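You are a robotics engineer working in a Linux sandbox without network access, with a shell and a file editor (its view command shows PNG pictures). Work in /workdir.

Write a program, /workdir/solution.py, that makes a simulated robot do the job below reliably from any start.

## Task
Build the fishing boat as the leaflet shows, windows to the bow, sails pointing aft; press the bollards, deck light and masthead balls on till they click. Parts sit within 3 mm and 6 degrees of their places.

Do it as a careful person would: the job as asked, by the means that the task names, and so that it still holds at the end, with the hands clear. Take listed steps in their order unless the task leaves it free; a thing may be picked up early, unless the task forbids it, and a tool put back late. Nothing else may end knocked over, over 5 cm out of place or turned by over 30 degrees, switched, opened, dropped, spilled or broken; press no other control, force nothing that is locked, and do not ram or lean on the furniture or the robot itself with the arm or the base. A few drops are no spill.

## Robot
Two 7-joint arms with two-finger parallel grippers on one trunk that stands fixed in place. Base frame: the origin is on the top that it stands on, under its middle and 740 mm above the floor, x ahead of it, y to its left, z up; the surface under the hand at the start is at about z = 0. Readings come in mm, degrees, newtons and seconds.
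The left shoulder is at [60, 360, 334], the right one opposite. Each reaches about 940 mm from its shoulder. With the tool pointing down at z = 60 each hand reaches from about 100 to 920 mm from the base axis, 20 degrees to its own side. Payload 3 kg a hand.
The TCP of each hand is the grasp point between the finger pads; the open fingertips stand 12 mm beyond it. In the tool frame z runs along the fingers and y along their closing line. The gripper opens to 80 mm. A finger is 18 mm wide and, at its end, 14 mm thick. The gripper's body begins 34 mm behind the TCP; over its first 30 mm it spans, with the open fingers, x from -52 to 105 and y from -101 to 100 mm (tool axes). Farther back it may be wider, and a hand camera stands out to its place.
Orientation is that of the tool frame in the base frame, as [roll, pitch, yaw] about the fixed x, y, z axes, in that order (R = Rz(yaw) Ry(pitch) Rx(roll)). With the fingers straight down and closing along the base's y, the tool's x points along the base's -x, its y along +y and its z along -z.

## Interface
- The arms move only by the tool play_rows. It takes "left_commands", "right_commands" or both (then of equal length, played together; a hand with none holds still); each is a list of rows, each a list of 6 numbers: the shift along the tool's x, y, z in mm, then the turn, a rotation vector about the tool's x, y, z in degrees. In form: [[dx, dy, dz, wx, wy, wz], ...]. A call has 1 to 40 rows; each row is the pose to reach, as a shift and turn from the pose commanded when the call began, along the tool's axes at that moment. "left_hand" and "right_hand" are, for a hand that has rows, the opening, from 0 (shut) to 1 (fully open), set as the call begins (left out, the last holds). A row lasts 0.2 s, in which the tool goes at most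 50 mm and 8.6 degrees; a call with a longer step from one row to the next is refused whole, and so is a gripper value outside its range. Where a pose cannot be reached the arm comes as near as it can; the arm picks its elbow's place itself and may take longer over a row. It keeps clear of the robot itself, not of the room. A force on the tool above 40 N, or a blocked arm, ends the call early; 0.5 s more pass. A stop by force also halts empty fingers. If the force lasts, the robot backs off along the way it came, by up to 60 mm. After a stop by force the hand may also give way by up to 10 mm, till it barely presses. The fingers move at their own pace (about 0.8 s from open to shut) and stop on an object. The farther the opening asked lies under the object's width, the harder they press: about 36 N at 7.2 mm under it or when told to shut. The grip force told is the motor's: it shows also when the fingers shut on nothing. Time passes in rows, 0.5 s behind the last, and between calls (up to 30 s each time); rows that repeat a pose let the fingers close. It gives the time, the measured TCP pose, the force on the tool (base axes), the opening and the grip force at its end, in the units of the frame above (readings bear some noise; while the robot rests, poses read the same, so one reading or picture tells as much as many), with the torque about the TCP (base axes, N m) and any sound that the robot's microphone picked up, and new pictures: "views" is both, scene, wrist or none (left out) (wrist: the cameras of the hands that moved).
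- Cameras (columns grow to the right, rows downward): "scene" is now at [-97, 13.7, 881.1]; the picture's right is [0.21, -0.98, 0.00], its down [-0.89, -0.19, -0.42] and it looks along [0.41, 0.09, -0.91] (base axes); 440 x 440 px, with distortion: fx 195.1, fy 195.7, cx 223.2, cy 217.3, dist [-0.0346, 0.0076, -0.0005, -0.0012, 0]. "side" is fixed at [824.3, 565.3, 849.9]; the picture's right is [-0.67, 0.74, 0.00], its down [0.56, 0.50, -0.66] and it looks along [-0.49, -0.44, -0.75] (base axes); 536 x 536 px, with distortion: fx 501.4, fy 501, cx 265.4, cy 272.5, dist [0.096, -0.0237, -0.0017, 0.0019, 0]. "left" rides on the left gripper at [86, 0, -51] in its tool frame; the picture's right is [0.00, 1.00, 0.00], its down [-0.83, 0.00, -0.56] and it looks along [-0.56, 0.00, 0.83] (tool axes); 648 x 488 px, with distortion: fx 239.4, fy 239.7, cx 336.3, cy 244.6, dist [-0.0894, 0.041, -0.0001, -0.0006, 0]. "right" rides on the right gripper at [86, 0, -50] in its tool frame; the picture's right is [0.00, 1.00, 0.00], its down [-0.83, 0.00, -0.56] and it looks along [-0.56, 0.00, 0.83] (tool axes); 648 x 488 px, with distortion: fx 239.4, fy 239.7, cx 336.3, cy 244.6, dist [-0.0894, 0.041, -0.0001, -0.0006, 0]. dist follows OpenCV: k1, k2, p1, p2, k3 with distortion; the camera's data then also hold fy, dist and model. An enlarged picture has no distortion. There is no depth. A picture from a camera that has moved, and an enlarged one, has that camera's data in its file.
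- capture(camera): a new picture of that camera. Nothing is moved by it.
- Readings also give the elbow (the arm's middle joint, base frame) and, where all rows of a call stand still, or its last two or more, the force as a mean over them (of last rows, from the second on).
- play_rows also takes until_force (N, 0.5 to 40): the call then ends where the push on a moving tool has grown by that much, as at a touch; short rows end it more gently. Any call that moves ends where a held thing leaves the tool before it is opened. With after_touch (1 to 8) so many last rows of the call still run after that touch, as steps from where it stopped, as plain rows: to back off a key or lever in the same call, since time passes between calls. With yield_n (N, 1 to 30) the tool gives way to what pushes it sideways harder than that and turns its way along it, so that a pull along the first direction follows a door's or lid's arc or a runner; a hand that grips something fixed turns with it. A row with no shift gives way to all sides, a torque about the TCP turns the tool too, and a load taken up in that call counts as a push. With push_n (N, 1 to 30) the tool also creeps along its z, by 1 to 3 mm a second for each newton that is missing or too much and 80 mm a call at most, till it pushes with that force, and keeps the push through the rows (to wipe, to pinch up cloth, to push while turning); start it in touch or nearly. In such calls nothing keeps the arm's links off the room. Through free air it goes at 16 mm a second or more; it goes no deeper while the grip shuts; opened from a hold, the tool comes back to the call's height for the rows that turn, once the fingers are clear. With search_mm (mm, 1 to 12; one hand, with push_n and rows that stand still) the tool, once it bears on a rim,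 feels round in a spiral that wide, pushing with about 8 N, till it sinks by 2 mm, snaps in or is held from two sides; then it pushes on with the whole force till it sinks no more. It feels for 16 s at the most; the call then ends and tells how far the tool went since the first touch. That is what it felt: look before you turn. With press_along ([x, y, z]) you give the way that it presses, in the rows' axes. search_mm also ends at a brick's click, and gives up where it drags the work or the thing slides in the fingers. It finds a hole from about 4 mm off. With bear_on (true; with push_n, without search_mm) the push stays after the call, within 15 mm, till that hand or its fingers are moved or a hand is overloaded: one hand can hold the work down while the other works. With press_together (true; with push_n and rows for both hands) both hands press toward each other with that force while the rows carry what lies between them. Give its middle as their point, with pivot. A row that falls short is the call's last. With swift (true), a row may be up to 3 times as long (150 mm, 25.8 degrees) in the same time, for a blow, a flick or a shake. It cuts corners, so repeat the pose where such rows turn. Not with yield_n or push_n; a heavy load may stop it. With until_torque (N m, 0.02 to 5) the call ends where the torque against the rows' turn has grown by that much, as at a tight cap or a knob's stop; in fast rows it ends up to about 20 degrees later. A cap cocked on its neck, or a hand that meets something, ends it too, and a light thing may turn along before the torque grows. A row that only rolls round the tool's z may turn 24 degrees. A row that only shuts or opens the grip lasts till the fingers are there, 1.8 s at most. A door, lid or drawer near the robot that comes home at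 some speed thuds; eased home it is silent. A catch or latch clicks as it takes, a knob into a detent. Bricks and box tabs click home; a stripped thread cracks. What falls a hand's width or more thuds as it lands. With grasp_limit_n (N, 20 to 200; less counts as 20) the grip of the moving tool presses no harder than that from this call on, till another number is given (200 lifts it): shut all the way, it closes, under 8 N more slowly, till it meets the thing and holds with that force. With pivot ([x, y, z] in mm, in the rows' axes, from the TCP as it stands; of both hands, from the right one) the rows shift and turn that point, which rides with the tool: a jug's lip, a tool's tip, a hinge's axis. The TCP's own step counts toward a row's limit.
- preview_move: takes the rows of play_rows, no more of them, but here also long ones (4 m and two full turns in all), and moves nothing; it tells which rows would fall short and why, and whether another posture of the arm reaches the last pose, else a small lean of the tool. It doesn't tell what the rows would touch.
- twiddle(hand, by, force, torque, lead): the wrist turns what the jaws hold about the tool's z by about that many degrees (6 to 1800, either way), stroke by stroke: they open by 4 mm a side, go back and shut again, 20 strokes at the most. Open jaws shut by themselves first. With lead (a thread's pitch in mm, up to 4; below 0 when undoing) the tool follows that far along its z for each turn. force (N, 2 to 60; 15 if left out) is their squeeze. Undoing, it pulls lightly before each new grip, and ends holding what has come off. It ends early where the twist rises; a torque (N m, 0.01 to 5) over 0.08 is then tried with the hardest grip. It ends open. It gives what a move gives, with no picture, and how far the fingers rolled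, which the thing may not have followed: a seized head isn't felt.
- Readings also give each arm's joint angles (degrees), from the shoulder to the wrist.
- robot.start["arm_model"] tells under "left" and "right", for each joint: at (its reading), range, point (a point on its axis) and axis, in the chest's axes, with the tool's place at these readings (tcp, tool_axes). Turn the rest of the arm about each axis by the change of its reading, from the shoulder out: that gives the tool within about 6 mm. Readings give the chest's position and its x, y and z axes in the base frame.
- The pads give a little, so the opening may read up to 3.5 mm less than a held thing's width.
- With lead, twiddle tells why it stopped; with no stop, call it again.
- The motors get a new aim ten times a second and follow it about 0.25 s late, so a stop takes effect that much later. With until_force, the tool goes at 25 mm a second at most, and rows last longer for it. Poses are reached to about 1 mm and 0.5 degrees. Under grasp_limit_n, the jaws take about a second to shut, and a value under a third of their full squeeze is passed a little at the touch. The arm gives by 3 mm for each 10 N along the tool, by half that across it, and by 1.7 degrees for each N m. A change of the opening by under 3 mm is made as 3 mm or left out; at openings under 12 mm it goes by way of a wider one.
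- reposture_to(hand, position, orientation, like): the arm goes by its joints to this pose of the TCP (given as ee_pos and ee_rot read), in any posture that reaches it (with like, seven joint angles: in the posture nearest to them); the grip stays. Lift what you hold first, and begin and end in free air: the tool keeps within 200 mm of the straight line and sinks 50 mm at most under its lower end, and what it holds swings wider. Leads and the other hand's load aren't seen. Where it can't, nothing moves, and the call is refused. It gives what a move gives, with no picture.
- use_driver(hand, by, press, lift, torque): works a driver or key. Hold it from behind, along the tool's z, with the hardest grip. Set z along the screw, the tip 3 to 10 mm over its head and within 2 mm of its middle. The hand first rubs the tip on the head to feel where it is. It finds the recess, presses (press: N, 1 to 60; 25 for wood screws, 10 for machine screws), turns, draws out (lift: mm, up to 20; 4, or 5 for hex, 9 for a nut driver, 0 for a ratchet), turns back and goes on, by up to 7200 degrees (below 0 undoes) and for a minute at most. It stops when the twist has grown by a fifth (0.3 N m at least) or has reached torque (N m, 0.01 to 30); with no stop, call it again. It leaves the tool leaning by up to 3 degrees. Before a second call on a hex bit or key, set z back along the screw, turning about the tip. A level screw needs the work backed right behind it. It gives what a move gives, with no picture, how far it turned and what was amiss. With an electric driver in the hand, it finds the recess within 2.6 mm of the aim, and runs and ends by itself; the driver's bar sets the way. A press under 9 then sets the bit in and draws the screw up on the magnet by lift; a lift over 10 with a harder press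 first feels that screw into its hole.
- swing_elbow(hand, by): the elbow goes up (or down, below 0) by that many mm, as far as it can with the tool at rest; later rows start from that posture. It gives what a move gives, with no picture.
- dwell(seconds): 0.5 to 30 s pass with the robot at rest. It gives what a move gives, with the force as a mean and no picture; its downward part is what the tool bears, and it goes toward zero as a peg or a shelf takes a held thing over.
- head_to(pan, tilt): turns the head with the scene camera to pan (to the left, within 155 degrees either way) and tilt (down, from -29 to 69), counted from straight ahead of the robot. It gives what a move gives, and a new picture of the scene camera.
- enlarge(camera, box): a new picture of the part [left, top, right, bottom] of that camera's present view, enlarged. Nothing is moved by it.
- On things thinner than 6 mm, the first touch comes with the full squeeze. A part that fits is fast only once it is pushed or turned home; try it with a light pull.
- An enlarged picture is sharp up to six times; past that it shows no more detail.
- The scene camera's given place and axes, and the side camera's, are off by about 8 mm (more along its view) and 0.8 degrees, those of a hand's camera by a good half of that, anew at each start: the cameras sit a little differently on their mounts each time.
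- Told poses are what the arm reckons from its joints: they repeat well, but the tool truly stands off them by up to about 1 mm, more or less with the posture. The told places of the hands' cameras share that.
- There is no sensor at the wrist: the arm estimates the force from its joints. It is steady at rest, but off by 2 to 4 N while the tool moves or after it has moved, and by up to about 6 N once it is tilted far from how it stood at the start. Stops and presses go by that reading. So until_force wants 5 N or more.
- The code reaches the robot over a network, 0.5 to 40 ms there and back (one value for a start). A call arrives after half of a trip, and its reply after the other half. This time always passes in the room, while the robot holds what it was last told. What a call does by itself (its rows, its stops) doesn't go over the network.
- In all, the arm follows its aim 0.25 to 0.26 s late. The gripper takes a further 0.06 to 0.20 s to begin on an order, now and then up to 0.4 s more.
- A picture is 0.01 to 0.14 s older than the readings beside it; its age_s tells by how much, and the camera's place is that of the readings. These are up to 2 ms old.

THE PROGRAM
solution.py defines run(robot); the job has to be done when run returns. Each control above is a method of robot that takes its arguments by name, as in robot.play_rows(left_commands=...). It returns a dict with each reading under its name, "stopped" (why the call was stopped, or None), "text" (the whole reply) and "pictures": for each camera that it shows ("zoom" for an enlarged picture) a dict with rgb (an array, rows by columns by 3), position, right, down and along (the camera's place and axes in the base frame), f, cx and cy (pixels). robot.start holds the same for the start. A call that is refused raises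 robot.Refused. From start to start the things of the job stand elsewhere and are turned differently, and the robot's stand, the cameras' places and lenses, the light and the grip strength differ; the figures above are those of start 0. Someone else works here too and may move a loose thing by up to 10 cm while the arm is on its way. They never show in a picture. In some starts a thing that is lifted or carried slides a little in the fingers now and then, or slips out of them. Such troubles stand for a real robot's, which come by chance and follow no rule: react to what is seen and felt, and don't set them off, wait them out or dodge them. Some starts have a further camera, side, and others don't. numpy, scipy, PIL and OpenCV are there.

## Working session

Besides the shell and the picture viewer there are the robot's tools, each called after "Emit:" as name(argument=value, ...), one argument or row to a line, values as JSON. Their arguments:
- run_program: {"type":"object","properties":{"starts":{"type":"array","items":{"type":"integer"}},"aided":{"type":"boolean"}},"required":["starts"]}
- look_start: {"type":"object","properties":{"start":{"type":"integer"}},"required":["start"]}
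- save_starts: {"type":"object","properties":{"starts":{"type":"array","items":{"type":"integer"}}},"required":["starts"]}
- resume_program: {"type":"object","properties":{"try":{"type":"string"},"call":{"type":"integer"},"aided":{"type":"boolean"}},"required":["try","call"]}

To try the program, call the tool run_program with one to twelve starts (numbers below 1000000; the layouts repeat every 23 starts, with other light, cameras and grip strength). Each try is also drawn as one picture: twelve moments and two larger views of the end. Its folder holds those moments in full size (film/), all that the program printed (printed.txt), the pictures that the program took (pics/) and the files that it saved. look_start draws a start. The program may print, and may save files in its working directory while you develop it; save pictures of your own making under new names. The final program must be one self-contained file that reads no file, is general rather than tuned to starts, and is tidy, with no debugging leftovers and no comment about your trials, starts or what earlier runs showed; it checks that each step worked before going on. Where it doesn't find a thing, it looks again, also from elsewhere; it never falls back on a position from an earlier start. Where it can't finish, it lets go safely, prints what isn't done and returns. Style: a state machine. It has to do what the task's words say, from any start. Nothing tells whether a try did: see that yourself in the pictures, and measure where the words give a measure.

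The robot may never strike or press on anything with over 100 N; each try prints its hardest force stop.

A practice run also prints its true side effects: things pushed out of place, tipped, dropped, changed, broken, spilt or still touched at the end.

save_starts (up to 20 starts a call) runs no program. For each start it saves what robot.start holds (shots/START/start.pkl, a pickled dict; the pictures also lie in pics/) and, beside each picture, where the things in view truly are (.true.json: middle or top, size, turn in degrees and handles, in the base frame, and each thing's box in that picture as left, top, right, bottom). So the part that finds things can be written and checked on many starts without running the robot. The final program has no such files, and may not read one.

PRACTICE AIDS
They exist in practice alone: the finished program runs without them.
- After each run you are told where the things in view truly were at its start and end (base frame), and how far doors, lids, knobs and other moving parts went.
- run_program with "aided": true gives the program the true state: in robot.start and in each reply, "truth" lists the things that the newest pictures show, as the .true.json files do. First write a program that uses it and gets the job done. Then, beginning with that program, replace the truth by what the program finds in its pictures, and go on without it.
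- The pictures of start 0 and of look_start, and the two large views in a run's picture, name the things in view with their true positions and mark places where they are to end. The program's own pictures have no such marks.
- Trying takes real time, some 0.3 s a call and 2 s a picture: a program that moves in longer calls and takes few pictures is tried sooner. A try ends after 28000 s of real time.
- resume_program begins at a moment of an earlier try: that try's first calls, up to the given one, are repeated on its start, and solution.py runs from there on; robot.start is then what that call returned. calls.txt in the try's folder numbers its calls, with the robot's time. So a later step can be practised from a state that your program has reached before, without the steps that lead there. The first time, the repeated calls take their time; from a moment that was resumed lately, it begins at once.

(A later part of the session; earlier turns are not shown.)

```bash
cd /workdir && sed -n 268,358p src/i_scout.py
```

```text
        for point, reach in hints:
            away = np.linalg.norm(self.cells[left] - point * [1, 1, 0], axis=1)
            worth[left] += reach ** -2 / (1 + (away / reach) ** 4)
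        worth *= np.where(self.bare, 1, 5)
        worth = ndimage.gaussian_filter(worth.reshape(len(self.axes[0]), -1), 7).ravel()
        target = self.cells[left[worth[left].argmax()]]
        self.searched |= np.linalg.norm(self.cells - target, axis=1) < 45
        return target

    def start_over(self):
        """Forgets where it has looked."""
        self.searched[:] = False
        self.strangers = []

    def map_clutter(self):
        """Takes what covers the table and is nothing known for an obstacle, and trusts the rest to be free."""
        world = self.world
        covered = np.flatnonzero(self.seen & ~self.bare & world.on_table(self.cells, 15))
        covered = covered[~screened(4000 * UP, self.cells[covered], world.screens(world.clutter), 22)]
        image = np.isin(np.arange(len(self.cells)), covered).reshape(len(self.axes[0]), -1)
        labels, count = ndimage.label(ndimage.binary_opening(image, np.ones((3, 3))))
        world.clutter = []
        for label in range(1, count + 1):
            points = (self.cells[labels.ravel() == label, None, :2] + grid([-8, 8], [-8, 8])).reshape(-1, 2)
            outline = cv2.convexHull(points.astype(np.float32))[:, 0]
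            world.clutter.append(fixture([prism(outline, 0, min(110.0, 1.5 * np.ptp(points, axis=0).max()))]))
        world.unknown = 0.0

    def loose(self, hand=None):
        """The parts that are not on the rack, on the boat or in that hand."""
        return [part for part in self.world.parts.values()
                if part.parent is None and (hand is None or part is not hand.load)]

    def missing(self):
        """The steps whose parts have been lost and not found again."""
        return [step for step in STEPS if step in self.lost and self.world.parts[step].pose is None]

    def forget_moved(self, view, hand):
        """Forgets the place of a loose part where the picture shows the bare table instead."""
        for part in self.loose(hand):
            if part.pose is not None and np.linalg.norm(part.pose[:3, 3] - view.eye) < 450:
                points = carry(part.pose, (part.shape.corners + part.shape.middle) / 2)
                shown = view.shows(points, self.world.screens([part]), 3)
                if shown.mean() > 0.7 and view.sample(view.mask("table"), points[shown]).mean() > 0.8:
                    part.local = None

    def patches(self, view, foreign, floor, counts):
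        """A halved picture's patches of a part's size, of the floor's points that count: (point, radius)."""
        where = np.argwhere(foreign)
        points = view.ground(2.0 * where[:, ::-1], floor + SPOT_HEIGHT * bool(floor))
        rays = points - view.eye
        asked = np.linalg.norm(rays[:, :2], axis=1) < -1.6 * rays[:, 2]
        asked[asked] = counts(points[asked])
        asked[asked] = view.shows(points[asked], self.world.screens(), 3.5)
        foreign[tuple(where.T)] = asked
        labels, count = ndimage.label(ndimage.binary_dilation(foreign))
        found = []
        for label in range(1, count + 1):
            pixels = 2.0 * np.argwhere(foreign & (labels == label))[:, ::-1]
            points = view.ground(pixels, floor + SPOT_HEIGHT)
            point = (points.min(0) + points.max(0)) / 2
            pixel = 2 * (point - view.eye) @ view.pose[:3, 2] / view.focal[0]
            breadth = pixel + 4 * np.sqrt(abs(np.linalg.eigvalsh(np.cov(points[:, :2].T, bias=True))[0]))
            radius = np.linalg.norm(points - point, axis=1).max()
            if len(points) * pixel ** 2 > 45 and breadth > 7 and radius < 95 and view.within(pixels, 6).all():
                found.append((point, radius))
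        return sorted(found, key=lambda spot: -spot[1])

    def spots(self, view):
        """What may be a part: on the table, anything unknown; on the boat and the rack, a lost part's colour."""
        world = self.world
        found = self.patches(view, ~view.mask("table")[::2, ::2], 0.0, lambda points: world.on_table(points, 8))
        for step, (thing, floor) in itertools.product(self.missing(), world.floors()):
            coloured = ndimage.binary_opening(view.mask(step.kind.colours[0]), np.ones((4, 4)))[::2, ::2]
            found += self.patches(view, coloured, floor, lambda points, under=thing: screened(
                4000 * UP, points - (SPOT_HEIGHT + 4) * UP, [(under.shape, under.pose)], -2))
        return found

    def rests(self, kind):
        """The ways in which a loose part of that kind may lie."""
        return kind.rests if kind in self.tumbled else kind.usual_rests

    def faced(self, views, part, pose):
        """The pose, turned end for end if the part's tokens say so; in doubt, the way that it was known to stand."""
        kind, ends = part.kind, 2 * (part.kind.flip == UPENDED)
        if not kind.flip or (ends and kind not in self.tumbled):
            return pose
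        known = 0 if part.pose is None else 0.1 * round(pose[:3, ends] @ part.pose[:3, ends])
        return kind.flipped(pose) if facing(views, kind, pose) + known < 0 else pose

    def identify(self, hand, point, radius):
```

```bash
cd /workdir && cat src/d_kit.py
```

```text
# ---------------------------------------------------------------- the kit, and the leaflet's steps
# A part's own axes: z up from its underside, x towards the bow once it is fitted.

DECK = 62.0
DECK_WIDTHS = [(-180.8, 41.2), (-160, 44.9), (-140, 48.05), (-120, 50.55), (-100, 52.65), (-80, 54.3), (-60, 55.4),
               (-40, 56.1), (-20, 56.45), (0, 56.5), (20, 56.2), (40, 55.2), (60, 53.35), (80, 50.3), (100, 45.5),
               (120, 38.75), (140, 29.8), (160, 18.1), (170, 11.2), (182.6, 1.5)]
DECK_EDGE = np.array(DECK_WIDTHS + [(x, -y) for x, y in DECK_WIDTHS[::-1]])
RAIL_EDGE = DECK_EDGE * [1.009, 1.0] + np.sign(DECK_EDGE) * [0.0, 1.8]
WINCH_PEG, FORE_SOCKET, HOLD = 140.6, 102.6, 31.6                           # places along the hull
SQUARE_POST, ROUND_POST, AFT_SOCKET, STERN_PEGS = -43, -90, -135.6, -164.6
RACK_TOP = 12.0
# The turns in which a part can rest on a table.
STANDS, UPENDED, LIES, ON_STERN = (0, 0, 0), (180, 0, 0), (0, 90, 0), (0, -90, 0)
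ON_PORT, ON_STARBOARD, ON_LEECH, ON_DOME, ON_PEGS = (-90, 0, 0), (90, 0, 0), (0, -119, 0), (0, 157, 0), (0, 162, 0)
BOX_WAYS, DOME_WAYS = (STANDS, LIES, UPENDED, ON_PORT), (STANDS, LIES, UPENDED, ON_DOME)


def peg(radius, bottom, top, x=0.0, y=0.0):
    return lathe([(radius, bottom), (radius, top - 0.9), (radius - 0.9, top)], x, y)


def hull_shape():
    solids = [lathe([(10.5, DECK), (10.5, 85)], FORE_SOCKET), lathe([(10.5, DECK), (10.5, 97)], AFT_SOCKET),
              peg(4, DECK, 80, WINCH_PEG), peg(4, DECK, 120, ROUND_POST), block(8, 8, DECK, 126, SQUARE_POST),
              peg(2.95, 126, 136, SQUARE_POST), peg(3, DECK, 71, STERN_PEGS, 26), peg(3, DECK, 71, STERN_PEGS, -26),
              block(79.6, 54, DECK, 69.5, HOLD)]
    marks = [circle(5.4, 85, FORE_SOCKET), circle(5.4, 97, AFT_SOCKET), prism(DECK_EDGE, 0, DECK)[1],
             prism(RAIL_EDGE, 0, DECK)[1], *(rectangle(34.4, 46.5, 69.5, HOLD + x) for x in (19, -19))]
    return Shape(solids, marks, [prism(RAIL_EDGE, 0, DECK), block(230, 110, 0, 10)])


def rack_shape():
    sockets = [lathe([(11, RACK_TOP), (11, 37)], x, 35) for x in (75, -75)]
    pegs = [lathe([(4.5, RACK_TOP), (4.5, 62)], x, -35) for x in (75, -40)]
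    return Shape([block(210, 119.4, 0, RACK_TOP - 0.6), *sockets], plain=pegs, step=2)


def wheelhouse_shape():
    sides = [rectangle(15.6, 13, y, 9, 20)[:, [0, 2, 1]] for y in (23, -23)]
    front = [rectangle(11.5, 13, 20, y, 20)[:, [2, 0, 1]] for y in (-13.6, 0, 13.6)]
    return Shape([block(40, 46, 0, 32)], [rectangle(8.9, 8.9, 32), *sides, *front])


def rigged_mast_shape(bottom, top):
    """A mast's head over the sleeve of a sail, which reaches from `bottom` to `top`."""
    return Shape([lathe([(8, bottom), (8, top)]), peg(5, top, 130), peg(2.9, 130, 139.6)], [circle(6.3, top)], step=0.5)


@dataclass
class Side:
    """Where the pads can bear on a part."""

    axes: np.ndarray        # y runs across the part
    width: float
    length: float           # along x; 0 if it is round
    heights: tuple          # the range along z in which the pads find a hold
    holds: tuple            # the heights at which to grip it, the best first
    bite: float = 4.5       # how much of that range the pads have to cover
    swing: float = 0.0      # how far they turn a sail by its cloth as they shut


@dataclass(eq=False)
class Kind:
    """What parts of one make share."""

    shape: Shape
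    colours: tuple = ()             # its main colour first
    period: float = 0.0             # a turn that leaves it looking the same; 0: it is round
    widths: tuple = ()              # between the fingers along its y and its x; just one if they grip it by a round
    holds: tuple = ()               # heights at which to grip it, the best first
    grippable: tuple = (0, 0)       # the heights between which the pads find a hold
    skews: tuple = (0,)             # by how much the fingers may be turned round it
    clicks: bool = False
    pegged: bool = True             # a peg or socket keeps it upright on the boat
    ways: tuple = (STANDS, LIES, UPENDED)   # how it can rest on a table, the likeliest first
    edgewise: tuple = ()            # further sides, to take it by when it lies flat
    flip: tuple = ()                # the turn about its middle that swaps its ends, if their outlines are alike
    tokens: tuple = ()              # spots of another colour that tell those ends apart: (middle, outward normal)

    @property
    def swivels(self):
        """Whether it can turn on its peg and in the fingers, although it matters how it is turned."""
        return self.period > 0 and len(self.widths) == 1

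    def flipped(self, pose):
        return pose @ frame(self.shape.middle, rotation=spin(self.flip)) @ frame(-self.shape.middle)

    def sides(self):
        (width, length), height = (*self.widths, 0)[:2], self.shape.high[2]
        depth, reach = (self.grippable[1], width / 2) if length else (height, 2.5)
        sides = [*(Side(frame(yaw=skew), width, length, self.grippable, self.holds, swing=skew - np.clip(skew, -33, 33))
                   for skew in self.skews),
                 Side(frame(yaw=90), length, width, self.grippable, self.holds),
                 Side(frame(depth / 2 * UP, rotation=spin(ON_STARBOARD)), depth, length, (-reach, reach), (2.5,))]
        return tuple(side for side in sides if 0 < side.width <= 72)

    def rests(self):
        """For each of its ways, once it has settled: (pose with its middle over the origin, period)."""
        rests = []
        for way in self.ways:
            slopes = span(20 * (way not in (STANDS, ON_DOME)), 0.5)
            poses = [frame(rotation=spin([0, slope, 0]) @ spin(way)) @ frame(-self.shape.middle) for slope in slopes]
            heights = np.array([-carry(pose, self.shape.corners)[:, 2].min() for pose in poses])
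            k = np.where(heights == ndimage.minimum_filter1d(heights, 3), np.abs(slopes), np.inf).argmin()
            rests.append((raised(poses[k], heights[k]), self.period if way in (STANDS, UPENDED) else 360))
        return rests

    @property
    def usual_rests(self):
        """Those that it is found in unless it has tumbled."""
        return self.rests[:1 + self.ways.index(STANDS)] if STANDS in self.ways else self.rests


def lamp(colour):
    return Kind(Shape([lathe([(6.45, 0), (6.45, 12.9), (3.75, 16.8), (3.2, 17)])], [circle(3.6, 0)], step=0.6),
                (colour,), widths=(13,), holds=(10.5,), grippable=(0, 12))


def sail(colour, height, foot, head, holds):
    web = plate([(-7, 6), (-foot, 7), head, (-7, height - 2)], -1.5, 1.5)
    x, z = head
    by_head = Side(frame([(8 + x) / 2, 0, 0], 90), 8 - x, 3, (z - 5, z + 5), (z,), bite=10)
    return Kind(Shape([lathe([(8, 0), (8, height)]), web], [circle(6.3, height)]), (colour,), 360, (16,), holds,
                (0, height), (0, 22, -22, 45, -45, 58, -58), ways=(ON_PORT, ON_STARBOARD, ON_LEECH),
                edgewise=(by_head,))


def fish_load(colour):
    corner = circle(1.8, 0, count=12)[:4, :2] + [14.1, 20]
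    outline = np.concatenate([corner, corner[::-1] * [-1, 1], -corner, corner[::-1] * [1, -1]])
    return Kind(Shape([prism(outline, 0, 24)], [rectangle(28.6, 40.3, 24)]), (colour, "white"), 180,
                (44, 32), (19, 22), (0, 24), pegged=False, ways=BOX_WAYS,
                flip=UPENDED, tokens=[((x, 0, 20), UP) for x in (-9, 0, 9)])


HULL = Kind(hull_shape(), ("wood", "white", "black"), 360)
RACK = Kind(rack_shape(), ("wood", "white"), 360)
LEAFLET = Kind(Shape([plate([(0, 0), (153, 262), (156, 260), (4, 0)], -213, 213)],
                     plain=[plate([(4, 0), (156, 260), (200, 0)], -213, 213)], step=4, grain=6), ("white",), 360)
WINCH = Kind(Shape([lathe([(11, 0), (11, 3)]), lathe([(10.9, 3), (10.9, 19)]), lathe([(11, 19), (11, 22)])],
                   [circle(5.15, 22)]), ("moss", "wood", "black"),
             widths=(22,), holds=(13, 16), grippable=(0, 22), ways=(STANDS, LIES), flip=UPENDED)
BOLLARD = Kind(Shape([lathe([(6.35, 0), (6, 11)]), lathe([(5.65, 2), (7.55, 15.5), (5.9, 17), (1.2, 18.2)])],
                     [circle(3.95, 0)], step=0.6),
               ("black",), widths=(15,), holds=(11, 13), grippable=(0, 16), clicks=True, ways=DOME_WAYS)
DECKHOUSE = Kind(Shape([block(89.6, 53.6, 0, 26)], [rectangle(9, 9, 26, x) for x in (23.5, -23.5)]), ("white",),
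                 180, (54, 90), (20, 25), (0, 26), ways=BOX_WAYS, flip=UPENDED)
SMOKESTACK = Kind(Shape([lathe([(12.4, 0), (12.4, 46)]), lathe([(12.6, 27.4), (12.6, 37.6)])], [circle(4.8, 46)]),
                  ("black", "white"), widths=(25,), holds=(34, 40), grippable=(0, 46))
WHEELHOUSE = Kind(wheelhouse_shape(), ("gold", "black"), 360, (46, 40), (22, 28), (0, 32),
                  ways=(*BOX_WAYS, ON_STARBOARD, ON_STERN), flip=(0, 0, 180),
                  tokens=(*(((20, y, 20), (1, 0, 0)) for y in (-13.6, 0, 13.6)),
                          *(((9, 23 * side, 20), (0, side, 0)) for side in (1, -1))))
ROOF = Kind(Shape([block(45.4, 57.4, 0, 7.8), *(peg(2.6, 7.8, 15, 0, y) for y in (20.5, -20.5))],
                  [rectangle(8.9, 8.9, 7.8)]), ("red",), 180, (58, 46), (9,), (0, 8),
            ways=(STANDS, ON_PEGS, LIES, ON_PORT), flip=UPENDED, tokens=[((0, y, 14), UP) for y in (20.5, -20.5)])
DECK_LIGHT = Kind(Shape([lathe([(7.5, 0), (7.9, 1.5), (7.9, 14.9), (6.8, 17), (5.3, 19), (2.3, 20.2)])],
                        [circle(3.95, 0)], step=0.6),
                  ("gold",), widths=(16,), holds=(11, 13), grippable=(0, 15), clicks=True,
                  ways=(LIES, STANDS, UPENDED, ON_DOME))
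MAST = Kind(Shape([peg(5, 18.2, 130), peg(2.9, 130, 139.6)], plain=[lathe([(5, 0), (5, 18.2)])]),
            ("wood", "black"), widths=(10,), holds=(112, 122), grippable=(0, 130), ways=(LIES, STANDS),
            flip=UPENDED, tokens=[(5 * way + 14 * UP, way) for way in circle(1, 0, count=4)])
COLLAR = Kind(Shape([peg(9.6, 0, 15.8)], [circle(6.3, 15.8)], step=0.6), ("gold", "black"),
              widths=(19,), holds=(10,), grippable=(0, 16), ways=(STANDS, LIES), flip=UPENDED)
ORANGE_SAIL = sail("orange", 85, 78, (-43, 71), (76, 82))
WHITE_SAIL = sail("white", 72, 56, (-31, 59.5), (66, 72))
BALL = Kind(Shape([lathe([(7.4, 0), (7.4, 10.4), (5.6, 14.2), (2.9, 15.9), (1, 16.6)])], [circle(3.95, 0)], step=0.6),
            ("blue",), widths=(15,), holds=(10,), grippable=(0, 12), clicks=True, ways=DOME_WAYS)


@dataclass(eq=False)
class Step:
    """A part and its seat on the hull."""

    name: str
    kind: Kind
    seat: tuple                     # (x, y, z) of the part's underside, in the hull's axes
    slide: float                    # how far above its seat it meets the peg or socket
    racked: tuple = None            # where on the rack it is kept, for those that are
    on: "Step" = None               # the part that it is set on, if that is not the hull
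    early: tuple = (0,)             # how far above its seat it may be let go, to slide down by itself


CABIN_ROOF = Step("cabin roof", ROOF, (SQUARE_POST, 0, 120), 16)
FORE_MAST = Step("fore mast", MAST, (FORE_SOCKET, 0, DECK), 23, (75, 35, RACK_TOP))
AFT_MAST = Step("aft mast", MAST, (AFT_SOCKET, 0, DECK), 35, (-75, 35, RACK_TOP))
STEPS = [
    Step("winch drum", WINCH, (WINCH_PEG, 0, DECK), 18),
    Step("port bollard", BOLLARD, (STERN_PEGS, 26, DECK), 9),
    Step("starboard bollard", BOLLARD, (STERN_PEGS, -26, DECK), 9),
    Step("orange fish load", fish_load("orange"), (HOLD + 19, 0, DECK), 7.5),
    Step("teal fish load", fish_load("teal"), (HOLD - 19, 0, DECK), 7.5),
    Step("deckhouse", DECKHOUSE, ((SQUARE_POST + ROUND_POST) / 2, 0, DECK), 74),
    Step("smokestack", SMOKESTACK, (ROUND_POST, 0, 88), 32),
    Step("wheelhouse", WHEELHOUSE, (SQUARE_POST, 0, 88), 48),
    CABIN_ROOF,
    Step("deck light", DECK_LIGHT, (SQUARE_POST, 0, 128), 8),
    Step("red side lamp", lamp("red"), (SQUARE_POST, 20.5, 128), 7, on=CABIN_ROOF),
    Step("green side lamp", lamp("green"), (SQUARE_POST, -20.5, 128), 7, on=CABIN_ROOF),
    FORE_MAST,
    AFT_MAST,
    Step("mast collar", COLLAR, (FORE_SOCKET, 0, 85), 117, on=FORE_MAST, early=(0, 15, 30, 45, 60, 75)),
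    Step("orange sail", ORANGE_SAIL, (FORE_SOCKET, 0, 101), 101, (75, -35, RACK_TOP), FORE_MAST),
    Step("white sail", WHITE_SAIL, (AFT_SOCKET, 0, 97), 105, (-40, -35, RACK_TOP), AFT_MAST, (0, 3, 6, 10)),
    Step("fore masthead ball", BALL, (FORE_SOCKET, 0, 192), 10, on=FORE_MAST),
    Step("aft masthead ball", BALL, (AFT_SOCKET, 0, 192), 10, on=AFT_MAST),
]


@functools.cache
def boat_shape(steps):
    """The hull with the parts of those steps in their seats."""
    pieces = [(HULL.shape, 0), *((step.kind.shape, step.seat) for step in steps)]
    return Shape(*([points + seat for shape, seat in pieces for points in shape.makeup[k]] for k in range(3)))
```

```bash
cd /workdir && python3 build.py && wc solution.py && tail -5 solution.py && python3 -c "import solution" && grep -c OPT solution.py; cat src/head.py; df -h /workdir | tail -1; du -sh runs
```

```text
  3042  19366 161756 solution.py
        return State.DONE


def run(robot):
    Builder(robot).run()
0
"""Builds the toy fishing boat with two arms.

Every part is a small solid model. The hand cameras find the parts by colour, and measure them by fitting the
models' edges to the pictures. A planner picks hand, grip and postures that keep clear of everything seen. A state
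machine (Builder) takes the parts in the leaflet's order and checks each one before it goes on.
Units: mm, degrees, newtons. Poses are 4x4 matrices in the robot's base frame.
"""

import contextlib
import enum
import functools
import itertools
import math
from collections import Counter
from dataclasses import dataclass

import cv2
import numpy as np
from scipy import ndimage
from scipy.optimize import least_squares
from scipy.spatial.transform import Rotation
/dev/vda        252G  6.0G   76G   8% /
3.8G	runs
```

```bash
cd /workdir && cat dev/ev.py; ls runs/038_start176 | head -20; cat dev/seg.sh
```

```text
# offline access to the looks of a run: looks(RUN) -> events; stage(e) -> (builder, hand, view) as at that look
import sys,io,os,collections; A=sys.argv[1:]; sys.argv=['x']; exec(open('/workdir/dev/replay.py').read().split("if __name__")[0])
LOG=io.StringIO()
class R: n=0; t=0; f=None
REC=R
calls_of=functools.cache(calls_of)
def runs(*specs): return [f'{int(d.split("/")[-1][:3])}_{d.split("start")[-1]}' for s in specs for d in sorted(glob.glob(f'/workdir/runs/{int(s.split("_")[0]):03d}_start{(s+"_*").split("_")[1]}'))]
@functools.cache
def looks(run):
    f=open(rundir(run)+'/events.pkl','rb'); out=[]
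    while True:
        try: out.append(dict(pickle.load(f),run=run))
        except EOFError: return out
def at(run,call): return next(e for e in looks(run) if e['call']==call)
@functools.cache
def builder(run):
    F=Fake(run); F.by={c[0]:c for c in F.c}; b=Builder(F); b.fake=F; return b
class One:
    Refused=Exception
    def __init__(s,r): s.r=r
    def __getattr__(s,n): return lambda **k:s.r
def stage(e):
    b=builder(e['run']); W=b.world; by=restore(W,e); b.by=by
    for h in b.hands.values():
        d=e['hands'][h.name]; h.correction,h.mount,h.green=(np.array(d[k]) for k in('correction','mount','green'))
        h.load=by.get(d['load']); h.grip=None if d['grip'] is None else np.array(d['grip']); W.postures[h.arm]=np.array(d['q']); W.openings[h.arm]=e['open'][h.name]
    b.todo=[s for s in STEPS if s.name not in e['done']]; b.scout.tumbled={s.kind for s in STEPS if s.name in e['tumbled']}
    h=next(h for h in b.hands.values() if h.name==e['by']); r=with_pics(e['run'],e['call'],b.fake.by[e['call']][3])
    h.robot=One(r); h.pose=np.eye(4)
    v=_look(h,*(() if h.name in r['pictures'] else (np.array([0.,0,200]),50))).balance(e['green']); v.call=e['call']
    return b,h,v
def truth_at(run,call):
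    c=[c for c in calls_of(run) if c[0]<=call and isinstance(c[3],dict) and c[3].get('truth')]; return c[-1][3]['truth']
def crop(v,shape,poses,S=300,label='',grow=.62):
    px=v.project(carry(poses[0],shape.corners)); c=(px.min(0)+px.max(0))/2; r=np.ptp(px,axis=0).max()*grow; sc=min(S/2/r,6)
    im=draw(v,[(shape,p) for p in poses],sc)
    im=cv2.getRectSubPix(im,(S,S),tuple((c*sc).tolist())); cv2.putText(im,label,(3,14),0,.45,(255,255,0),1); return im
def sheet(ims,cols,path='/workdir/v/a.png'):
    ims=list(ims)
    while len(ims)%cols: ims.append(0*ims[0])
    cv2.imwrite(path,np.vstack([np.hstack(ims[i:i+cols]) for i in range(0,len(ims),cols)]))
calls.pkl
calls.txt
events.pkl
film
film.png
log.txt
pics
printed.txt
snaps.jsonl
solution.py
#!/bin/bash
# seg.sh RUN_START from to : compact log lines between two call numbers
d=$(ls -d /workdir/runs/$(printf %03d ${1%_*})_start${1#*_}); python3 - "$d/log.txt" $2 $3 "$4" <<'PY'
import sys,re
f,a,b,pat=sys.argv[1],int(sys.argv[2]),int(sys.argv[3]),sys.argv[4]
for l in open(f):
    m=re.match(r'\s*\[(\d+)\]',l)
    if m and a<=int(m[1])<=b and not re.search('examine|ringed|find:|track:|settle',l) and (not pat or re.search(pat,l)):
        l=re.sub(r'-?0\.0\b(?!\d)','0',l); l=re.sub(r'\s+',' ',l).replace('until_force','uf').replace('-0. ','0 ').replace(' 0. ',' 0 '); l=re.sub(r' \d+\.\ds ?$','',l)
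        print(l.strip()[:175])
PY
```

Emit:
run_program(
  starts=[1000,1001,1002,1003,1004,1005,1006,1007,1008,1009],
)

```text
start 1000: the program ran to its end; ended at 839 s after 669 calls; force stops 0; side effects: none; picture: runs/039_start1000/film.png
truly, at the start (base frame, mm): boat hull middle [258.0, 48.0, 68.0], turned -89.0 degrees; deckhouse middle [443.0, -336.0, 13.0], turned -78.0 degrees; wheelhouse middle [249.0, -294.0, 16.0], turned -93.0 degrees; cabin roof middle [521.0, -177.0, 8.0], turned 100.0 degrees; red side lamp middle [390.0, 169.0, 9.0], turned -25.0 degrees; green side lamp middle [391.0, 92.0, 9.0], turned 151.0 degrees; smokestack middle [412.0, -151.0, 23.0], turned -150.0 degrees; teal fish load middle [390.0, -63.0, 12.0], turned 108.0 degrees; orange fish load middle [355.0, -172.0, 12.0], turned 10.0 degrees; winch drum middle [155.0, -72.0, 11.0], turned 137.0 degrees; mast middle [338.0, 399.0, 82.0], turned -87.0 degrees; orange sail middle [266.0, 431.0, 54.0], turned -87.0 degrees; mast middle [330.0, 549.0, 82.0], turned -87.0 degrees; white sail middle [260.0, 535.0, 48.0], turned -87.0 degrees; mast collar middle [498.0, 440.0, 8.0], turned 72.0 degrees; deck light middle [298.0, -392.0, 8.0], turned -27.0 degrees
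truly, at the end (base frame, mm): boat hull middle [258.0, 47.0, 68.0], turned -89.0 degrees; deckhouse middle [257.0, 115.0, 75.0], turned -89.0 degrees; wheelhouse middle [257.0, 91.0, 104.0], turned -90.0 degrees; cabin roof middle [258.0, 92.0, 128.0], turned 91.0 degrees; red side lamp middle [278.0, 92.0, 137.0], turned -10.0 degrees; green side lamp middle [237.0, 91.0, 137.0], turned 136.0 degrees; smokestack middle [256.0, 139.0, 111.0], turned -119.0 degrees; teal fish load middle [258.0, 36.0, 74.0], turned 91.0 degrees; orange fish load middle [259.0, -1.0, 74.0], turned 91.0 degrees; winch drum middle [260.0, -92.0, 73.0], turned -101.0 degrees; mast middle [260.0, -52.0, 132.0], turned 21.0 degrees; orange sail middle [260.0, -16.0, 143.0], turned -89.0 degrees; mast middle [256.0, 185.0, 132.0], turned -165.0 degrees; white sail middle [256.0, 209.0, 133.0], turned -90.0 degrees; mast collar middle [260.0, -53.0, 94.0], turned 55.0 degrees; deck light middle [257.0, 91.0, 139.0], turned 17.0 degrees

start 1001: the program ran to its end; ended at 958 s after 671 calls; force stops 0; side effects: none; picture: runs/039_start1001/film.png
truly, at the start (base frame, mm): boat hull middle [295.0, 3.0, 68.0], turned -88.0 degrees; deckhouse middle [48.0, -111.0, 13.0], turned 36.0 degrees; wheelhouse middle [335.0, -376.0, 16.0], turned 155.0 degrees; cabin roof middle [175.0, -126.0, 8.0], turned 85.0 degrees; red side lamp middle [95.0, 75.0, 9.0], turned -39.0 degrees; green side lamp middle [167.0, 157.0, 9.0], turned -86.0 degrees; smokestack middle [463.0, -115.0, 23.0], turned -26.0 degrees; teal fish load middle [173.0, -277.0, 12.0], turned -47.0 degrees; orange fish load middle [361.0, -279.0, 12.0], turned -16.0 degrees; winch drum middle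 [412.0, -342.0, 11.0], turned 153.0 degrees; mast middle [461.0, 268.0, 82.0], turned -114.0 degrees; orange sail middle [411.0, 330.0, 54.0], turned -114.0 degrees; mast middle [522.0, 405.0, 82.0], turned -114.0 degrees; white sail middle [454.0, 424.0, 48.0], turned -114.0 degrees; mast collar middle [277.0, 297.0, 8.0], turned -173.0 degrees; deck light middle [216.0, -397.0, 8.0], turned -89.0 degrees
truly, at the end (base frame, mm): boat hull middle [295.0, 3.0, 68.0], turned -88.0 degrees; deckhouse middle [292.0, 70.0, 75.0], turned 92.0 degrees; wheelhouse middle [293.0, 47.0, 104.0], turned -88.0 degrees; cabin roof middle [294.0, 47.0, 128.0], turned -87.0 degrees; red side lamp middle [314.0, 48.0, 137.0], turned -67.0 degrees; green side lamp middle [273.0, 46.0, 137.0], turned -98.0 degrees; smokestack middle [292.0, 94.0, 111.0], turned -10.0 degrees; teal fish load middle [295.0, -8.0, 74.0], turned -88.0 degrees; orange fish load middle [297.0, -47.0, 74.0], turned -87.0 degrees; winch drum middle [301.0, -137.0, 73.0], turned 155.0 degrees; mast middle [299.0, -96.0, 132.0], turned -151.0 degrees; orange sail middle [297.0, -61.0, 143.0], turned -87.0 degrees; mast middle [290.0, 140.0, 132.0], turned -151.0 degrees; white sail middle [289.0, 164.0, 134.0], turned -88.0 degrees; mast collar middle [299.0, -98.0, 94.0], turned -169.0 degrees; deck light middle [293.0, 47.0, 139.0], turned -162.0 degrees

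start 1002: the program ran to its end; ended at 961 s after 722 calls; force stops 0; side effects: none; picture: runs/039_start1002/film.png
truly, at the start (base frame, mm): boat hull middle [285.0, -11.0, 68.0], turned -90.0 degrees; deckhouse middle [273.0, -457.0, 13.0], turned -104.0 degrees; wheelhouse middle [388.0, -214.0, 16.0], turned -150.0 degrees; cabin roof middle [398.0, -114.0, 8.0], turned 87.0 degrees; red side lamp middle [114.0, -28.0, 9.0], turned 122.0 degrees; green side lamp middle [221.0, 343.0, 9.0], turned 119.0 degrees; smokestack middle [423.0, -290.0, 23.0], turned 166.0 degrees; teal fish load middle [235.0, -312.0, 12.0], turned -103.0 degrees; orange fish load middle [492.0, -184.0, 12.0], turned 180.0 degrees; winch drum middle [58.0, -113.0, 11.0], turned -57.0 degrees; mast middle [456.0, 275.0, 82.0], turned -101.0 degrees; orange sail middle [395.0, 323.0, 54.0], turned -101.0 degrees; mast middle [485.0, 422.0, 82.0], turned -101.0 degrees; white sail middle [415.0, 425.0, 48.0], turned -101.0 degrees; mast collar middle [166.0, 128.0, 8.0], turned -72.0 degrees; deck light middle [126.0, -98.0, 8.0], turned 5.0 degrees
truly, at the end (base frame, mm): boat hull middle [285.0, -11.0, 68.0], turned -90.0 degrees; deckhouse middle [285.0, 57.0, 75.0], turned 90.0 degrees; wheelhouse middle [285.0, 33.0, 104.0], turned -90.0 degrees; cabin roof middle [285.0, 33.0, 128.0], turned 91.0 degrees; red side lamp middle [306.0, 33.0, 137.0], turned 167.0 degrees; green side lamp middle [264.0, 33.0, 137.0], turned 165.0 degrees; smokestack middle [285.0, 81.0, 111.0], turned -149.0 degrees; teal fish load middle [285.0, -22.0, 74.0], turned 91.0 degrees; orange fish load middle [285.0, -59.0, 74.0], turned -90.0 degrees; winch drum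 middle [285.0, -150.0, 73.0], turned -102.0 degrees; mast middle [285.0, -110.0, 132.0], turned 147.0 degrees; orange sail middle [287.0, -74.0, 143.0], turned -92.0 degrees; mast middle [285.0, 127.0, 132.0], turned 164.0 degrees; white sail middle [285.0, 151.0, 133.0], turned -90.0 degrees; mast collar middle [285.0, -111.0, 94.0], turned 137.0 degrees; deck light middle [285.0, 34.0, 139.0], turned -15.0 degrees

start 1003: the program ran to its end; ended at 1032 s after 706 calls; force stops 0; side effects: none; picture: runs/039_start1003/film.png
truly, at the start (base frame, mm): boat hull middle [278.0, 78.0, 68.0], turned 91.0 degrees; deckhouse middle [142.0, -100.0, 13.0], turned 151.0 degrees; wheelhouse middle [143.0, -235.0, 16.0], turned 135.0 degrees; cabin roof middle [108.0, 106.0, 8.0], turned 20.0 degrees; red side lamp middle [385.0, 103.0, 9.0], turned -5.0 degrees; green side lamp middle [472.0, 308.0, 9.0], turned -137.0 degrees; smokestack middle [385.0, -42.0, 23.0], turned 3.0 degrees; teal fish load middle [299.0, -388.0, 12.0], turned 144.0 degrees; orange fish load middle [354.0, -160.0, 12.0], turned -59.0 degrees; winch drum middle [470.0, -132.0, 11.0], turned -129.0 degrees; mast middle [363.0, 346.0, 82.0], turned -68.0 degrees; orange sail middle [285.0, 353.0, 54.0], turned -68.0 degrees; mast middle [307.0, 485.0, 82.0], turned -68.0 degrees; white sail middle [246.0, 449.0, 48.0], turned -68.0 degrees; mast collar middle [117.0, 225.0, 8.0], turned -17.0 degrees; deck light middle [401.0, 28.0, 8.0], turned 89.0 degrees
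truly, at the end (base frame, mm): boat hull middle [278.0, 78.0, 68.0], turned 91.0 degrees; deckhouse middle [280.0, 10.0, 75.0], turned -89.0 degrees; wheelhouse middle [279.0, 34.0, 104.0], turned 91.0 degrees; cabin roof middle [279.0, 33.0, 128.0], turned -89.0 degrees; red side lamp middle [259.0, 33.0, 137.0], turned -5.0 degrees; green side lamp middle [299.0, 33.0, 137.0], turned -166.0 degrees; smokestack middle [280.0, -13.0, 111.0], turned 3.0 degrees; teal fish load middle [279.0, 89.0, 74.0], turned -89.0 degrees; orange fish load middle [277.0, 128.0, 74.0], turned 91.0 degrees; winch drum middle [276.0, 217.0, 73.0], turned -68.0 degrees; mast middle [276.0, 177.0, 132.0], turned -122.0 degrees; orange sail middle [277.0, 141.0, 143.0], turned 91.0 degrees; mast middle [280.0, -59.0, 132.0], turned -161.0 degrees; white sail middle [218.0, 376.0, 8.0], turned -51.0 degrees; mast collar middle [277.0, 178.0, 94.0], turned 44.0 degrees; deck light middle [279.0, 34.0, 139.0], turned -14.0 degrees
Not done: white sail, aft masthead ball (no way to bring the white sail to its place).

start 1004: the program ran to its end; ended at 1137 s after 816 calls; force stops 0; side effects: none; picture: runs/039_start1004/film.png
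truly, at the start (base frame, mm): boat hull middle [268.0, 93.0, 68.0], turned -96.0 degrees; deckhouse middle [209.0, -266.0, 13.0], turned 116.0 degrees; wheelhouse middle [225.0, -166.0, 16.0], turned -6.0 degrees; cabin roof middle [315.0, -393.0, 8.0], turned 175.0 degrees; red side lamp middle [378.0, 45.0, 9.0], turned -175.0 degrees; green side lamp middle [263.0, 454.0, 9.0], turned 68.0 degrees; smokestack middle [72.0, -52.0, 23.0], turned -66.0 degrees; teal fish load middle [475.0, -65.0, 12.0], turned -49.0 degrees; orange fish load middle [410.0, -222.0, 12.0], turned -121.0 degrees; winch drum middle [445.0, 78.0, 11.0], turned 164.0 degrees; mast middle [481.0, 364.0, 82.0], turned -106.0 degrees; orange sail middle [423.0, 417.0, 54.0], turned -106.0 degrees; mast middle [521.0, 508.0, 82.0], turned -106.0 degrees; white sail middle [451.0, 517.0, 48.0], turned -106.0 degrees; mast collar middle [152.0, 146.0, 8.0], turned 5.0 degrees; deck light middle [63.0, -109.0, 8.0], turned 172.0 degrees
truly, at the end (base frame, mm): boat hull middle [282.0, 68.0, 68.0], turned -108.0 degrees; deckhouse middle [303.0, 133.0, 75.0], turned -108.0 degrees; wheelhouse middle [296.0, 110.0, 104.0], turned -108.0 degrees; cabin roof middle [296.0, 110.0, 128.0], turned 71.0 degrees; red side lamp middle [315.0, 103.0, 137.0], turned -178.0 degrees; green side lamp middle [277.0, 117.0, 137.0], turned 21.0 degrees; smokestack middle [311.0, 154.0, 111.0], turned -39.0 degrees; teal fish load middle [279.0, 57.0, 74.0], turned -109.0 degrees; orange fish load middle [267.0, 21.0, 74.0], turned -108.0 degrees; winch drum middle [239.0, -64.0, 73.0], turned 146.0 degrees; mast middle [251.0, -26.0, 132.0], turned 163.0 degrees; orange sail middle [262.0, 8.0, 143.0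], turned -108.0 degrees; mast middle [326.0, 199.0, 132.0], turned -136.0 degrees; white sail middle [333.0, 222.0, 134.0], turned -108.0 degrees; mast collar middle [251.0, -27.0, 94.0], turned 33.0 degrees; deck light middle [296.0, 110.0, 139.0], turned -3.0 degrees

start 1005: the program ran to its end; ended at 888 s after 677 calls; force stops 0; side effects: none; picture: runs/039_start1005/film.png
truly, at the start (base frame, mm): boat hull middle [285.0, -10.0, 68.0], turned -90.0 degrees; deckhouse middle [162.0, -125.0, 13.0], turned 55.0 degrees; wheelhouse middle [251.0, -278.0, 16.0], turned 153.0 degrees; cabin roof middle [417.0, -86.0, 8.0], turned 146.0 degrees; red side lamp middle [428.0, 150.0, 9.0], turned -115.0 degrees; green side lamp middle [577.0, 330.0, 9.0], turned 85.0 degrees; smokestack middle [296.0, -417.0, 23.0], turned -30.0 degrees; teal fish load middle [426.0, 46.0, 12.0], turned 162.0 degrees; orange fish load middle [393.0, -356.0, 12.0], turned -139.0 degrees; winch drum middle [507.0, -44.0, 11.0], turned -124.0 degrees; mast middle [348.0, 286.0, 82.0], turned -113.0 degrees; orange sail middle [298.0, 346.0, 54.0], turned -113.0 degrees; mast middle [407.0, 424.0, 82.0], turned -113.0 degrees; white sail middle [338.0, 442.0, 48.0], turned -113.0 degrees; mast collar middle [145.0, 10.0, 8.0], turned -126.0 degrees; deck light middle [185.0, -471.0, 8.0], turned 38.0 degrees
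truly, at the end (base frame, mm): boat hull middle [285.0, -11.0, 68.0], turned -90.0 degrees; deckhouse middle [285.0, 56.0, 75.0], turned 90.0 degrees; wheelhouse middle [285.0, 34.0, 104.0], turned -90.0 degrees; cabin roof middle [285.0, 34.0, 128.0], turned 89.0 degrees; red side lamp middle [305.0, 34.0, 137.0], turned -179.0 degrees; green side lamp middle [264.0, 34.0, 137.0], turned 88.0 degrees; smokestack middle [285.0, 80.0, 111.0], turned -74.0 degrees; teal fish load middle [284.0, -22.0, 74.0], turned 91.0 degrees; orange fish load middle [286.0, -60.0, 74.0], turned -90.0 degrees; winch drum middle [285.0, -150.0, 73.0], turned -169.0 degrees; mast middle [285.0, -111.0, 132.0], turned 163.0 degrees; orange sail middle [285.0, -75.0, 143.0], turned -89.0 degrees; mast middle [285.0, 127.0, 132.0], turned -121.0 degrees; white sail middle [286.0, 151.0, 133.0], turned -91.0 degrees; mast collar middle [286.0, -112.0, 94.0], turned -38.0 degrees; deck light middle [285.0, 33.0, 139.0], turned 166.0 degrees

start 1006: the program ran to its end; ended at 870 s after 655 calls; force stops 0; side effects: none; picture: runs/039_start1006/film.png
truly, at the start (base frame, mm): boat hull middle [234.0, 77.0, 68.0], turned -87.0 degrees; deckhouse middle [256.0, -187.0, 13.0], turned 27.0 degrees; wheelhouse middle [355.0, -150.0, 16.0], turned 59.0 degrees; cabin roof middle [268.0, -446.0, 8.0], turned -150.0 degrees; red side lamp middle [348.0, 67.0, 9.0], turned -176.0 degrees; green side lamp middle [139.0, -4.0, 9.0], turned -133.0 degrees; smokestack middle [437.0, -340.0, 23.0], turned 142.0 degrees; teal fish load middle [73.0, -149.0, 12.0], turned -7.0 degrees; orange fish load middle [277.0, -345.0, 12.0], turned 110.0 degrees; winch drum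 middle [110.0, -92.0, 11.0], turned 39.0 degrees; mast middle [273.0, 314.0, 82.0], turned -105.0 degrees; orange sail middle [214.0, 366.0, 54.0], turned -105.0 degrees; mast middle [311.0, 459.0, 82.0], turned -105.0 degrees; white sail middle [240.0, 467.0, 48.0], turned -105.0 degrees; mast collar middle [400.0, 447.0, 8.0], turned -39.0 degrees; deck light middle [432.0, -218.0, 8.0], turned 39.0 degrees
truly, at the end (base frame, mm): boat hull middle [234.0, 78.0, 68.0], turned -87.0 degrees; deckhouse middle [229.0, 145.0, 75.0], turned -87.0 degrees; wheelhouse middle [232.0, 122.0, 104.0], turned -86.0 degrees; cabin roof middle [231.0, 121.0, 128.0], turned 94.0 degrees; red side lamp middle [252.0, 123.0, 137.0], turned -173.0 degrees; green side lamp middle [211.0, 120.0, 137.0], turned -176.0 degrees; smokestack middle [228.0, 168.0, 111.0], turned 168.0 degrees; teal fish load middle [234.0, 66.0, 74.0], turned -87.0 degrees; orange fish load middle [236.0, 28.0, 74.0], turned 93.0 degrees; winch drum middle [242.0, -62.0, 73.0], turned 72.0 degrees; mast middle [240.0, -22.0, 132.0], turned -128.0 degrees; orange sail middle [239.0, 14.0, 143.0], turned -87.0 degrees; mast middle [226.0, 215.0, 132.0], turned -12.0 degrees; white sail middle [224.0, 239.0, 134.0], turned -87.0 degrees; mast collar middle [240.0, -23.0, 94.0], turned -110.0 degrees; deck light middle [231.0, 122.0, 139.0], turned 5.0 degrees

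start 1007: the program ran to its end; ended at 1006 s after 719 calls; force stops 0; side effects: none; picture: runs/039_start1007/film.png
truly, at the start (base frame, mm): boat hull middle [195.0, 75.0, 68.0], turned 62.0 degrees; deckhouse middle [479.0, -138.0, 13.0], turned 93.0 degrees; wheelhouse middle [439.0, -321.0, 16.0], turned 87.0 degrees; cabin roof middle [444.0, -417.0, 8.0], turned 73.0 degrees; red side lamp middle [366.0, 126.0, 9.0], turned 80.0 degrees; green side lamp middle [391.0, 237.0, 9.0], turned -151.0 degrees; smokestack middle [151.0, -152.0, 23.0], turned -17.0 degrees; teal fish load middle [97.0, -201.0, 12.0], turned -13.0 degrees; orange fish load middle [229.0, -230.0, 12.0], turned 102.0 degrees; winch drum middle [632.0, -158.0, 11.0], turned 164.0 degrees; mast middle [339.0, 328.0, 82.0], turned -80.0 degrees; orange sail middle [264.0, 351.0, 54.0], turned -80.0 degrees; mast middle [314.0, 476.0, 82.0], turned -80.0 degrees; white sail middle [247.0, 454.0, 48.0], turned -80.0 degrees; mast collar middle [528.0, 348.0, 8.0], turned -134.0 degrees; deck light middle [303.0, -499.0, 8.0], turned -166.0 degrees
truly, at the end (base frame, mm): boat hull middle [196.0, 75.0, 68.0], turned 62.0 degrees; deckhouse middle [164.0, 15.0, 75.0], turned -118.0 degrees; wheelhouse middle [175.0, 36.0, 104.0], turned 62.0 degrees; cabin roof middle [175.0, 36.0, 128.0], turned -119.0 degrees; red side lamp middle [157.0, 46.0, 137.0], turned 82.0 degrees; green side lamp middle [193.0, 26.0, 137.0], turned -149.0 degrees; smokestack middle [152.0, -5.0, 111.0], turned -27.0 degrees; teal fish load middle [201.0, 84.0, 74.0], turned 62.0 degrees; orange fish load middle [219.0, 118.0, 74.0], turned 62.0 degrees; winch drum middle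 [261.0, 198.0, 73.0], turned -180.0 degrees; mast middle [243.0, 162.0, 132.0], turned -91.0 degrees; orange sail middle [226.0, 131.0, 143.0], turned 62.0 degrees; mast middle [132.0, -46.0, 132.0], turned -106.0 degrees; white sail middle [121.0, -67.0, 134.0], turned 62.0 degrees; mast collar middle [243.0, 164.0, 94.0], turned 107.0 degrees; deck light middle [175.0, 36.0, 139.0], turned -28.0 degrees

start 1008: the program ran to its end; ended at 959 s after 750 calls; force stops 0; side effects: none; picture: runs/039_start1008/film.png
truly, at the start (base frame, mm): boat hull middle [285.0, -11.0, 68.0], turned -90.0 degrees; deckhouse middle [143.0, 10.0, 13.0], turned 59.0 degrees; wheelhouse middle [218.0, -324.0, 16.0], turned -24.0 degrees; cabin roof middle [341.0, -454.0, 8.0], turned -81.0 degrees; red side lamp middle [305.0, 451.0, 9.0], turned 92.0 degrees; green side lamp middle [571.0, 376.0, 9.0], turned 127.0 degrees; smokestack middle [460.0, -133.0, 23.0], turned -24.0 degrees; teal fish load middle [524.0, -416.0, 12.0], turned 36.0 degrees; orange fish load middle [379.0, -271.0, 12.0], turned -17.0 degrees; winch drum middle [389.0, -338.0, 11.0], turned 111.0 degrees; mast middle [485.0, 270.0, 82.0], turned -81.0 degrees; orange sail middle [410.0, 295.0, 54.0], turned -81.0 degrees; mast middle [462.0, 418.0, 82.0], turned -81.0 degrees; white sail middle [394.0, 398.0, 48.0], turned -81.0 degrees; mast collar middle [294.0, 212.0, 8.0], turned 176.0 degrees; deck light middle [278.0, -235.0, 8.0], turned 64.0 degrees
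truly, at the end (base frame, mm): boat hull middle [285.0, -11.0, 68.0], turned -90.0 degrees; deckhouse middle [285.0, 57.0, 75.0], turned -90.0 degrees; wheelhouse middle [285.0, 34.0, 104.0], turned -90.0 degrees; cabin roof middle [285.0, 34.0, 128.0], turned 89.0 degrees; red side lamp middle [305.0, 33.0, 137.0], turned -120.0 degrees; green side lamp middle [265.0, 34.0, 137.0], turned 66.0 degrees; smokestack middle [285.0, 80.0, 111.0], turned 20.0 degrees; teal fish load middle [285.0, -22.0, 74.0], turned 90.0 degrees; orange fish load middle [285.0, -59.0, 74.0], turned -90.0 degrees; winch drum middle [285.0, -150.0, 73.0], turned 81.0 degrees; mast middle [285.0, -110.0, 132.0], turned -154.0 degrees; orange sail middle [285.0, -74.0, 143.0], turned -90.0 degrees; mast middle [285.0, 127.0, 132.0], turned -117.0 degrees; white sail middle [285.0, 152.0, 134.0], turned -90.0 degrees; mast collar middle [285.0, -111.0, 94.0], turned 148.0 degrees; deck light middle [284.0, 33.0, 140.0], turned 15.0 degrees

start 1009: the program ran to its end; ended at 902 s after 671 calls; force stops 0; side effects: none; picture: runs/039_start1009/film.png
truly, at the start (base frame, mm): boat hull middle [256.0, -40.0, 68.0], turned -95.0 degrees; deckhouse middle [136.0, -500.0, 13.0], turned -59.0 degrees; wheelhouse middle [244.0, -491.0, 16.0], turned 20.0 degrees; cabin roof middle [513.0, -248.0, 8.0], turned -16.0 degrees; red side lamp middle [375.0, 143.0, 9.0], turned 167.0 degrees; green side lamp middle [584.0, 345.0, 9.0], turned -1.0 degrees; smokestack middle [239.0, -286.0, 23.0], turned -13.0 degrees; teal fish load middle [407.0, 33.0, 12.0], turned -107.0 degrees; orange fish load middle [417.0, -123.0, 12.0], turned -85.0 degrees; winch drum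 middle [578.0, -301.0, 11.0], turned 3.0 degrees; mast middle [368.0, 242.0, 82.0], turned -102.0 degrees; orange sail middle [307.0, 291.0, 54.0], turned -102.0 degrees; mast middle [399.0, 388.0, 82.0], turned -102.0 degrees; white sail middle [328.0, 393.0, 48.0], turned -102.0 degrees; mast collar middle [454.0, 196.0, 8.0], turned 92.0 degrees; deck light middle [535.0, -361.0, 8.0], turned -172.0 degrees
truly, at the end (base frame, mm): boat hull middle [256.0, -40.0, 68.0], turned -95.0 degrees; deckhouse middle [262.0, 27.0, 75.0], turned 85.0 degrees; wheelhouse middle [260.0, 4.0, 104.0], turned -95.0 degrees; cabin roof middle [260.0, 4.0, 128.0], turned 84.0 degrees; red side lamp middle [280.0, 2.0, 137.0], turned 86.0 degrees; green side lamp middle [240.0, 6.0, 137.0], turned 24.0 degrees; smokestack middle [264.0, 50.0, 111.0], turned 72.0 degrees; teal fish load middle [254.0, -52.0, 74.0], turned -95.0 degrees; orange fish load middle [251.0, -90.0, 74.0], turned -95.0 degrees; winch drum middle [243.0, -179.0, 73.0], turned -17.0 degrees; mast middle [247.0, -139.0, 132.0], turned -157.0 degrees; orange sail middle [251.0, -103.0, 143.0], turned -96.0 degrees; mast middle [268.0, 97.0, 132.0], turned -168.0 degrees; white sail middle [270.0, 121.0, 133.0], turned -95.0 degrees; mast collar middle [247.0, -140.0, 94.0], turned 70.0 degrees; deck light middle [260.0, 4.0, 139.0], turned -5.0 degrees
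```

```bash
cd /workdir && cp solution.py bak/solution_039.py && ls runs/039_start1003 runs/039_start1003/film && cat runs/039_start1003/printed.txt && tail -75 runs/039_start1003/calls.txt | cut -c1-200
```

```text
runs/039_start1003:
calls.txt
film
film.png
pics
printed.txt
solution.py

runs/039_start1003/film:
00_0s.png
01_35s.png
02_72s.png
03_113s.png
04_162s.png
05_259s.png
06_322s.png
07_464s.png
08_643s.png
09_793s.png
10_929s.png
11_1032s.png
Not done: white sail, aft masthead ball (no way to bring the white sail to its place).
632 870.2 s enlarge
633 872.8 s play_rows
634 872.8 s enlarge
635 874.9 s play_rows
636 874.9 s enlarge
637 876.0 s play_rows
638 879.5 s play_rows
639 881.6 s reposture_to
640 886.5 s reposture_to
641 886.5 s enlarge
642 889.4 s play_rows
643 889.4 s capture
644 889.6 s enlarge
645 891.7 s play_rows
646 891.7 s enlarge
647 895.1 s play_rows
648 903.5 s play_rows
649 904.2 s play_rows
650 904.9 s play_rows
651 905.6 s play_rows
652 906.3 s play_rows
653 907.0 s play_rows
654 907.0 s enlarge
655 910.2 s play_rows
656 913.0 s play_rows
657 913.0 s enlarge
658 918.6 s reposture_to
659 918.6 s capture
660 918.9 s enlarge
661 928.6 s reposture_to
662 930.0 s reposture_to
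663 930.9 s play_rows
664 930.9 s capture
665 931.2 s enlarge
666 933.7 s play_rows
667 933.7 s enlarge
668 935.8 s play_rows
669 935.8 s enlarge
670 936.9 s play_rows
671 940.4 s play_rows
672 942.9 s reposture_to
673 943.6 s play_rows
674 945.7 s reposture_to
675 945.7 s capture
676 946.1 s enlarge
677 950.0 s enlarge
678 971.0 s reposture_to
679 972.2 s reposture_to
680 973.3 s play_rows
681 973.3 s capture
682 973.5 s enlarge
683 975.9 s play_rows
684 975.9 s enlarge
685 977.9 s play_rows
686 977.9 s enlarge
687 979.4 s play_rows
688 981.3 s play_rows
689 983.0 s reposture_to
690 984.0 s reposture_to
691 984.0 s enlarge
692 985.6 s play_rows
693 985.7 s capture
694 985.9 s enlarge
695 988.9 s play_rows
696 988.9 s enlarge
697 991.4 s play_rows
698 992.1 s play_rows
699 992.8 s play_rows
700 993.5 s play_rows
701 994.2 s play_rows
702 995.0 s play_rows
703 996.3 s play_rows
704 997.6 s play_rows
705 1030.1 s reposture_to
706 1031.8 s reposture_to
```

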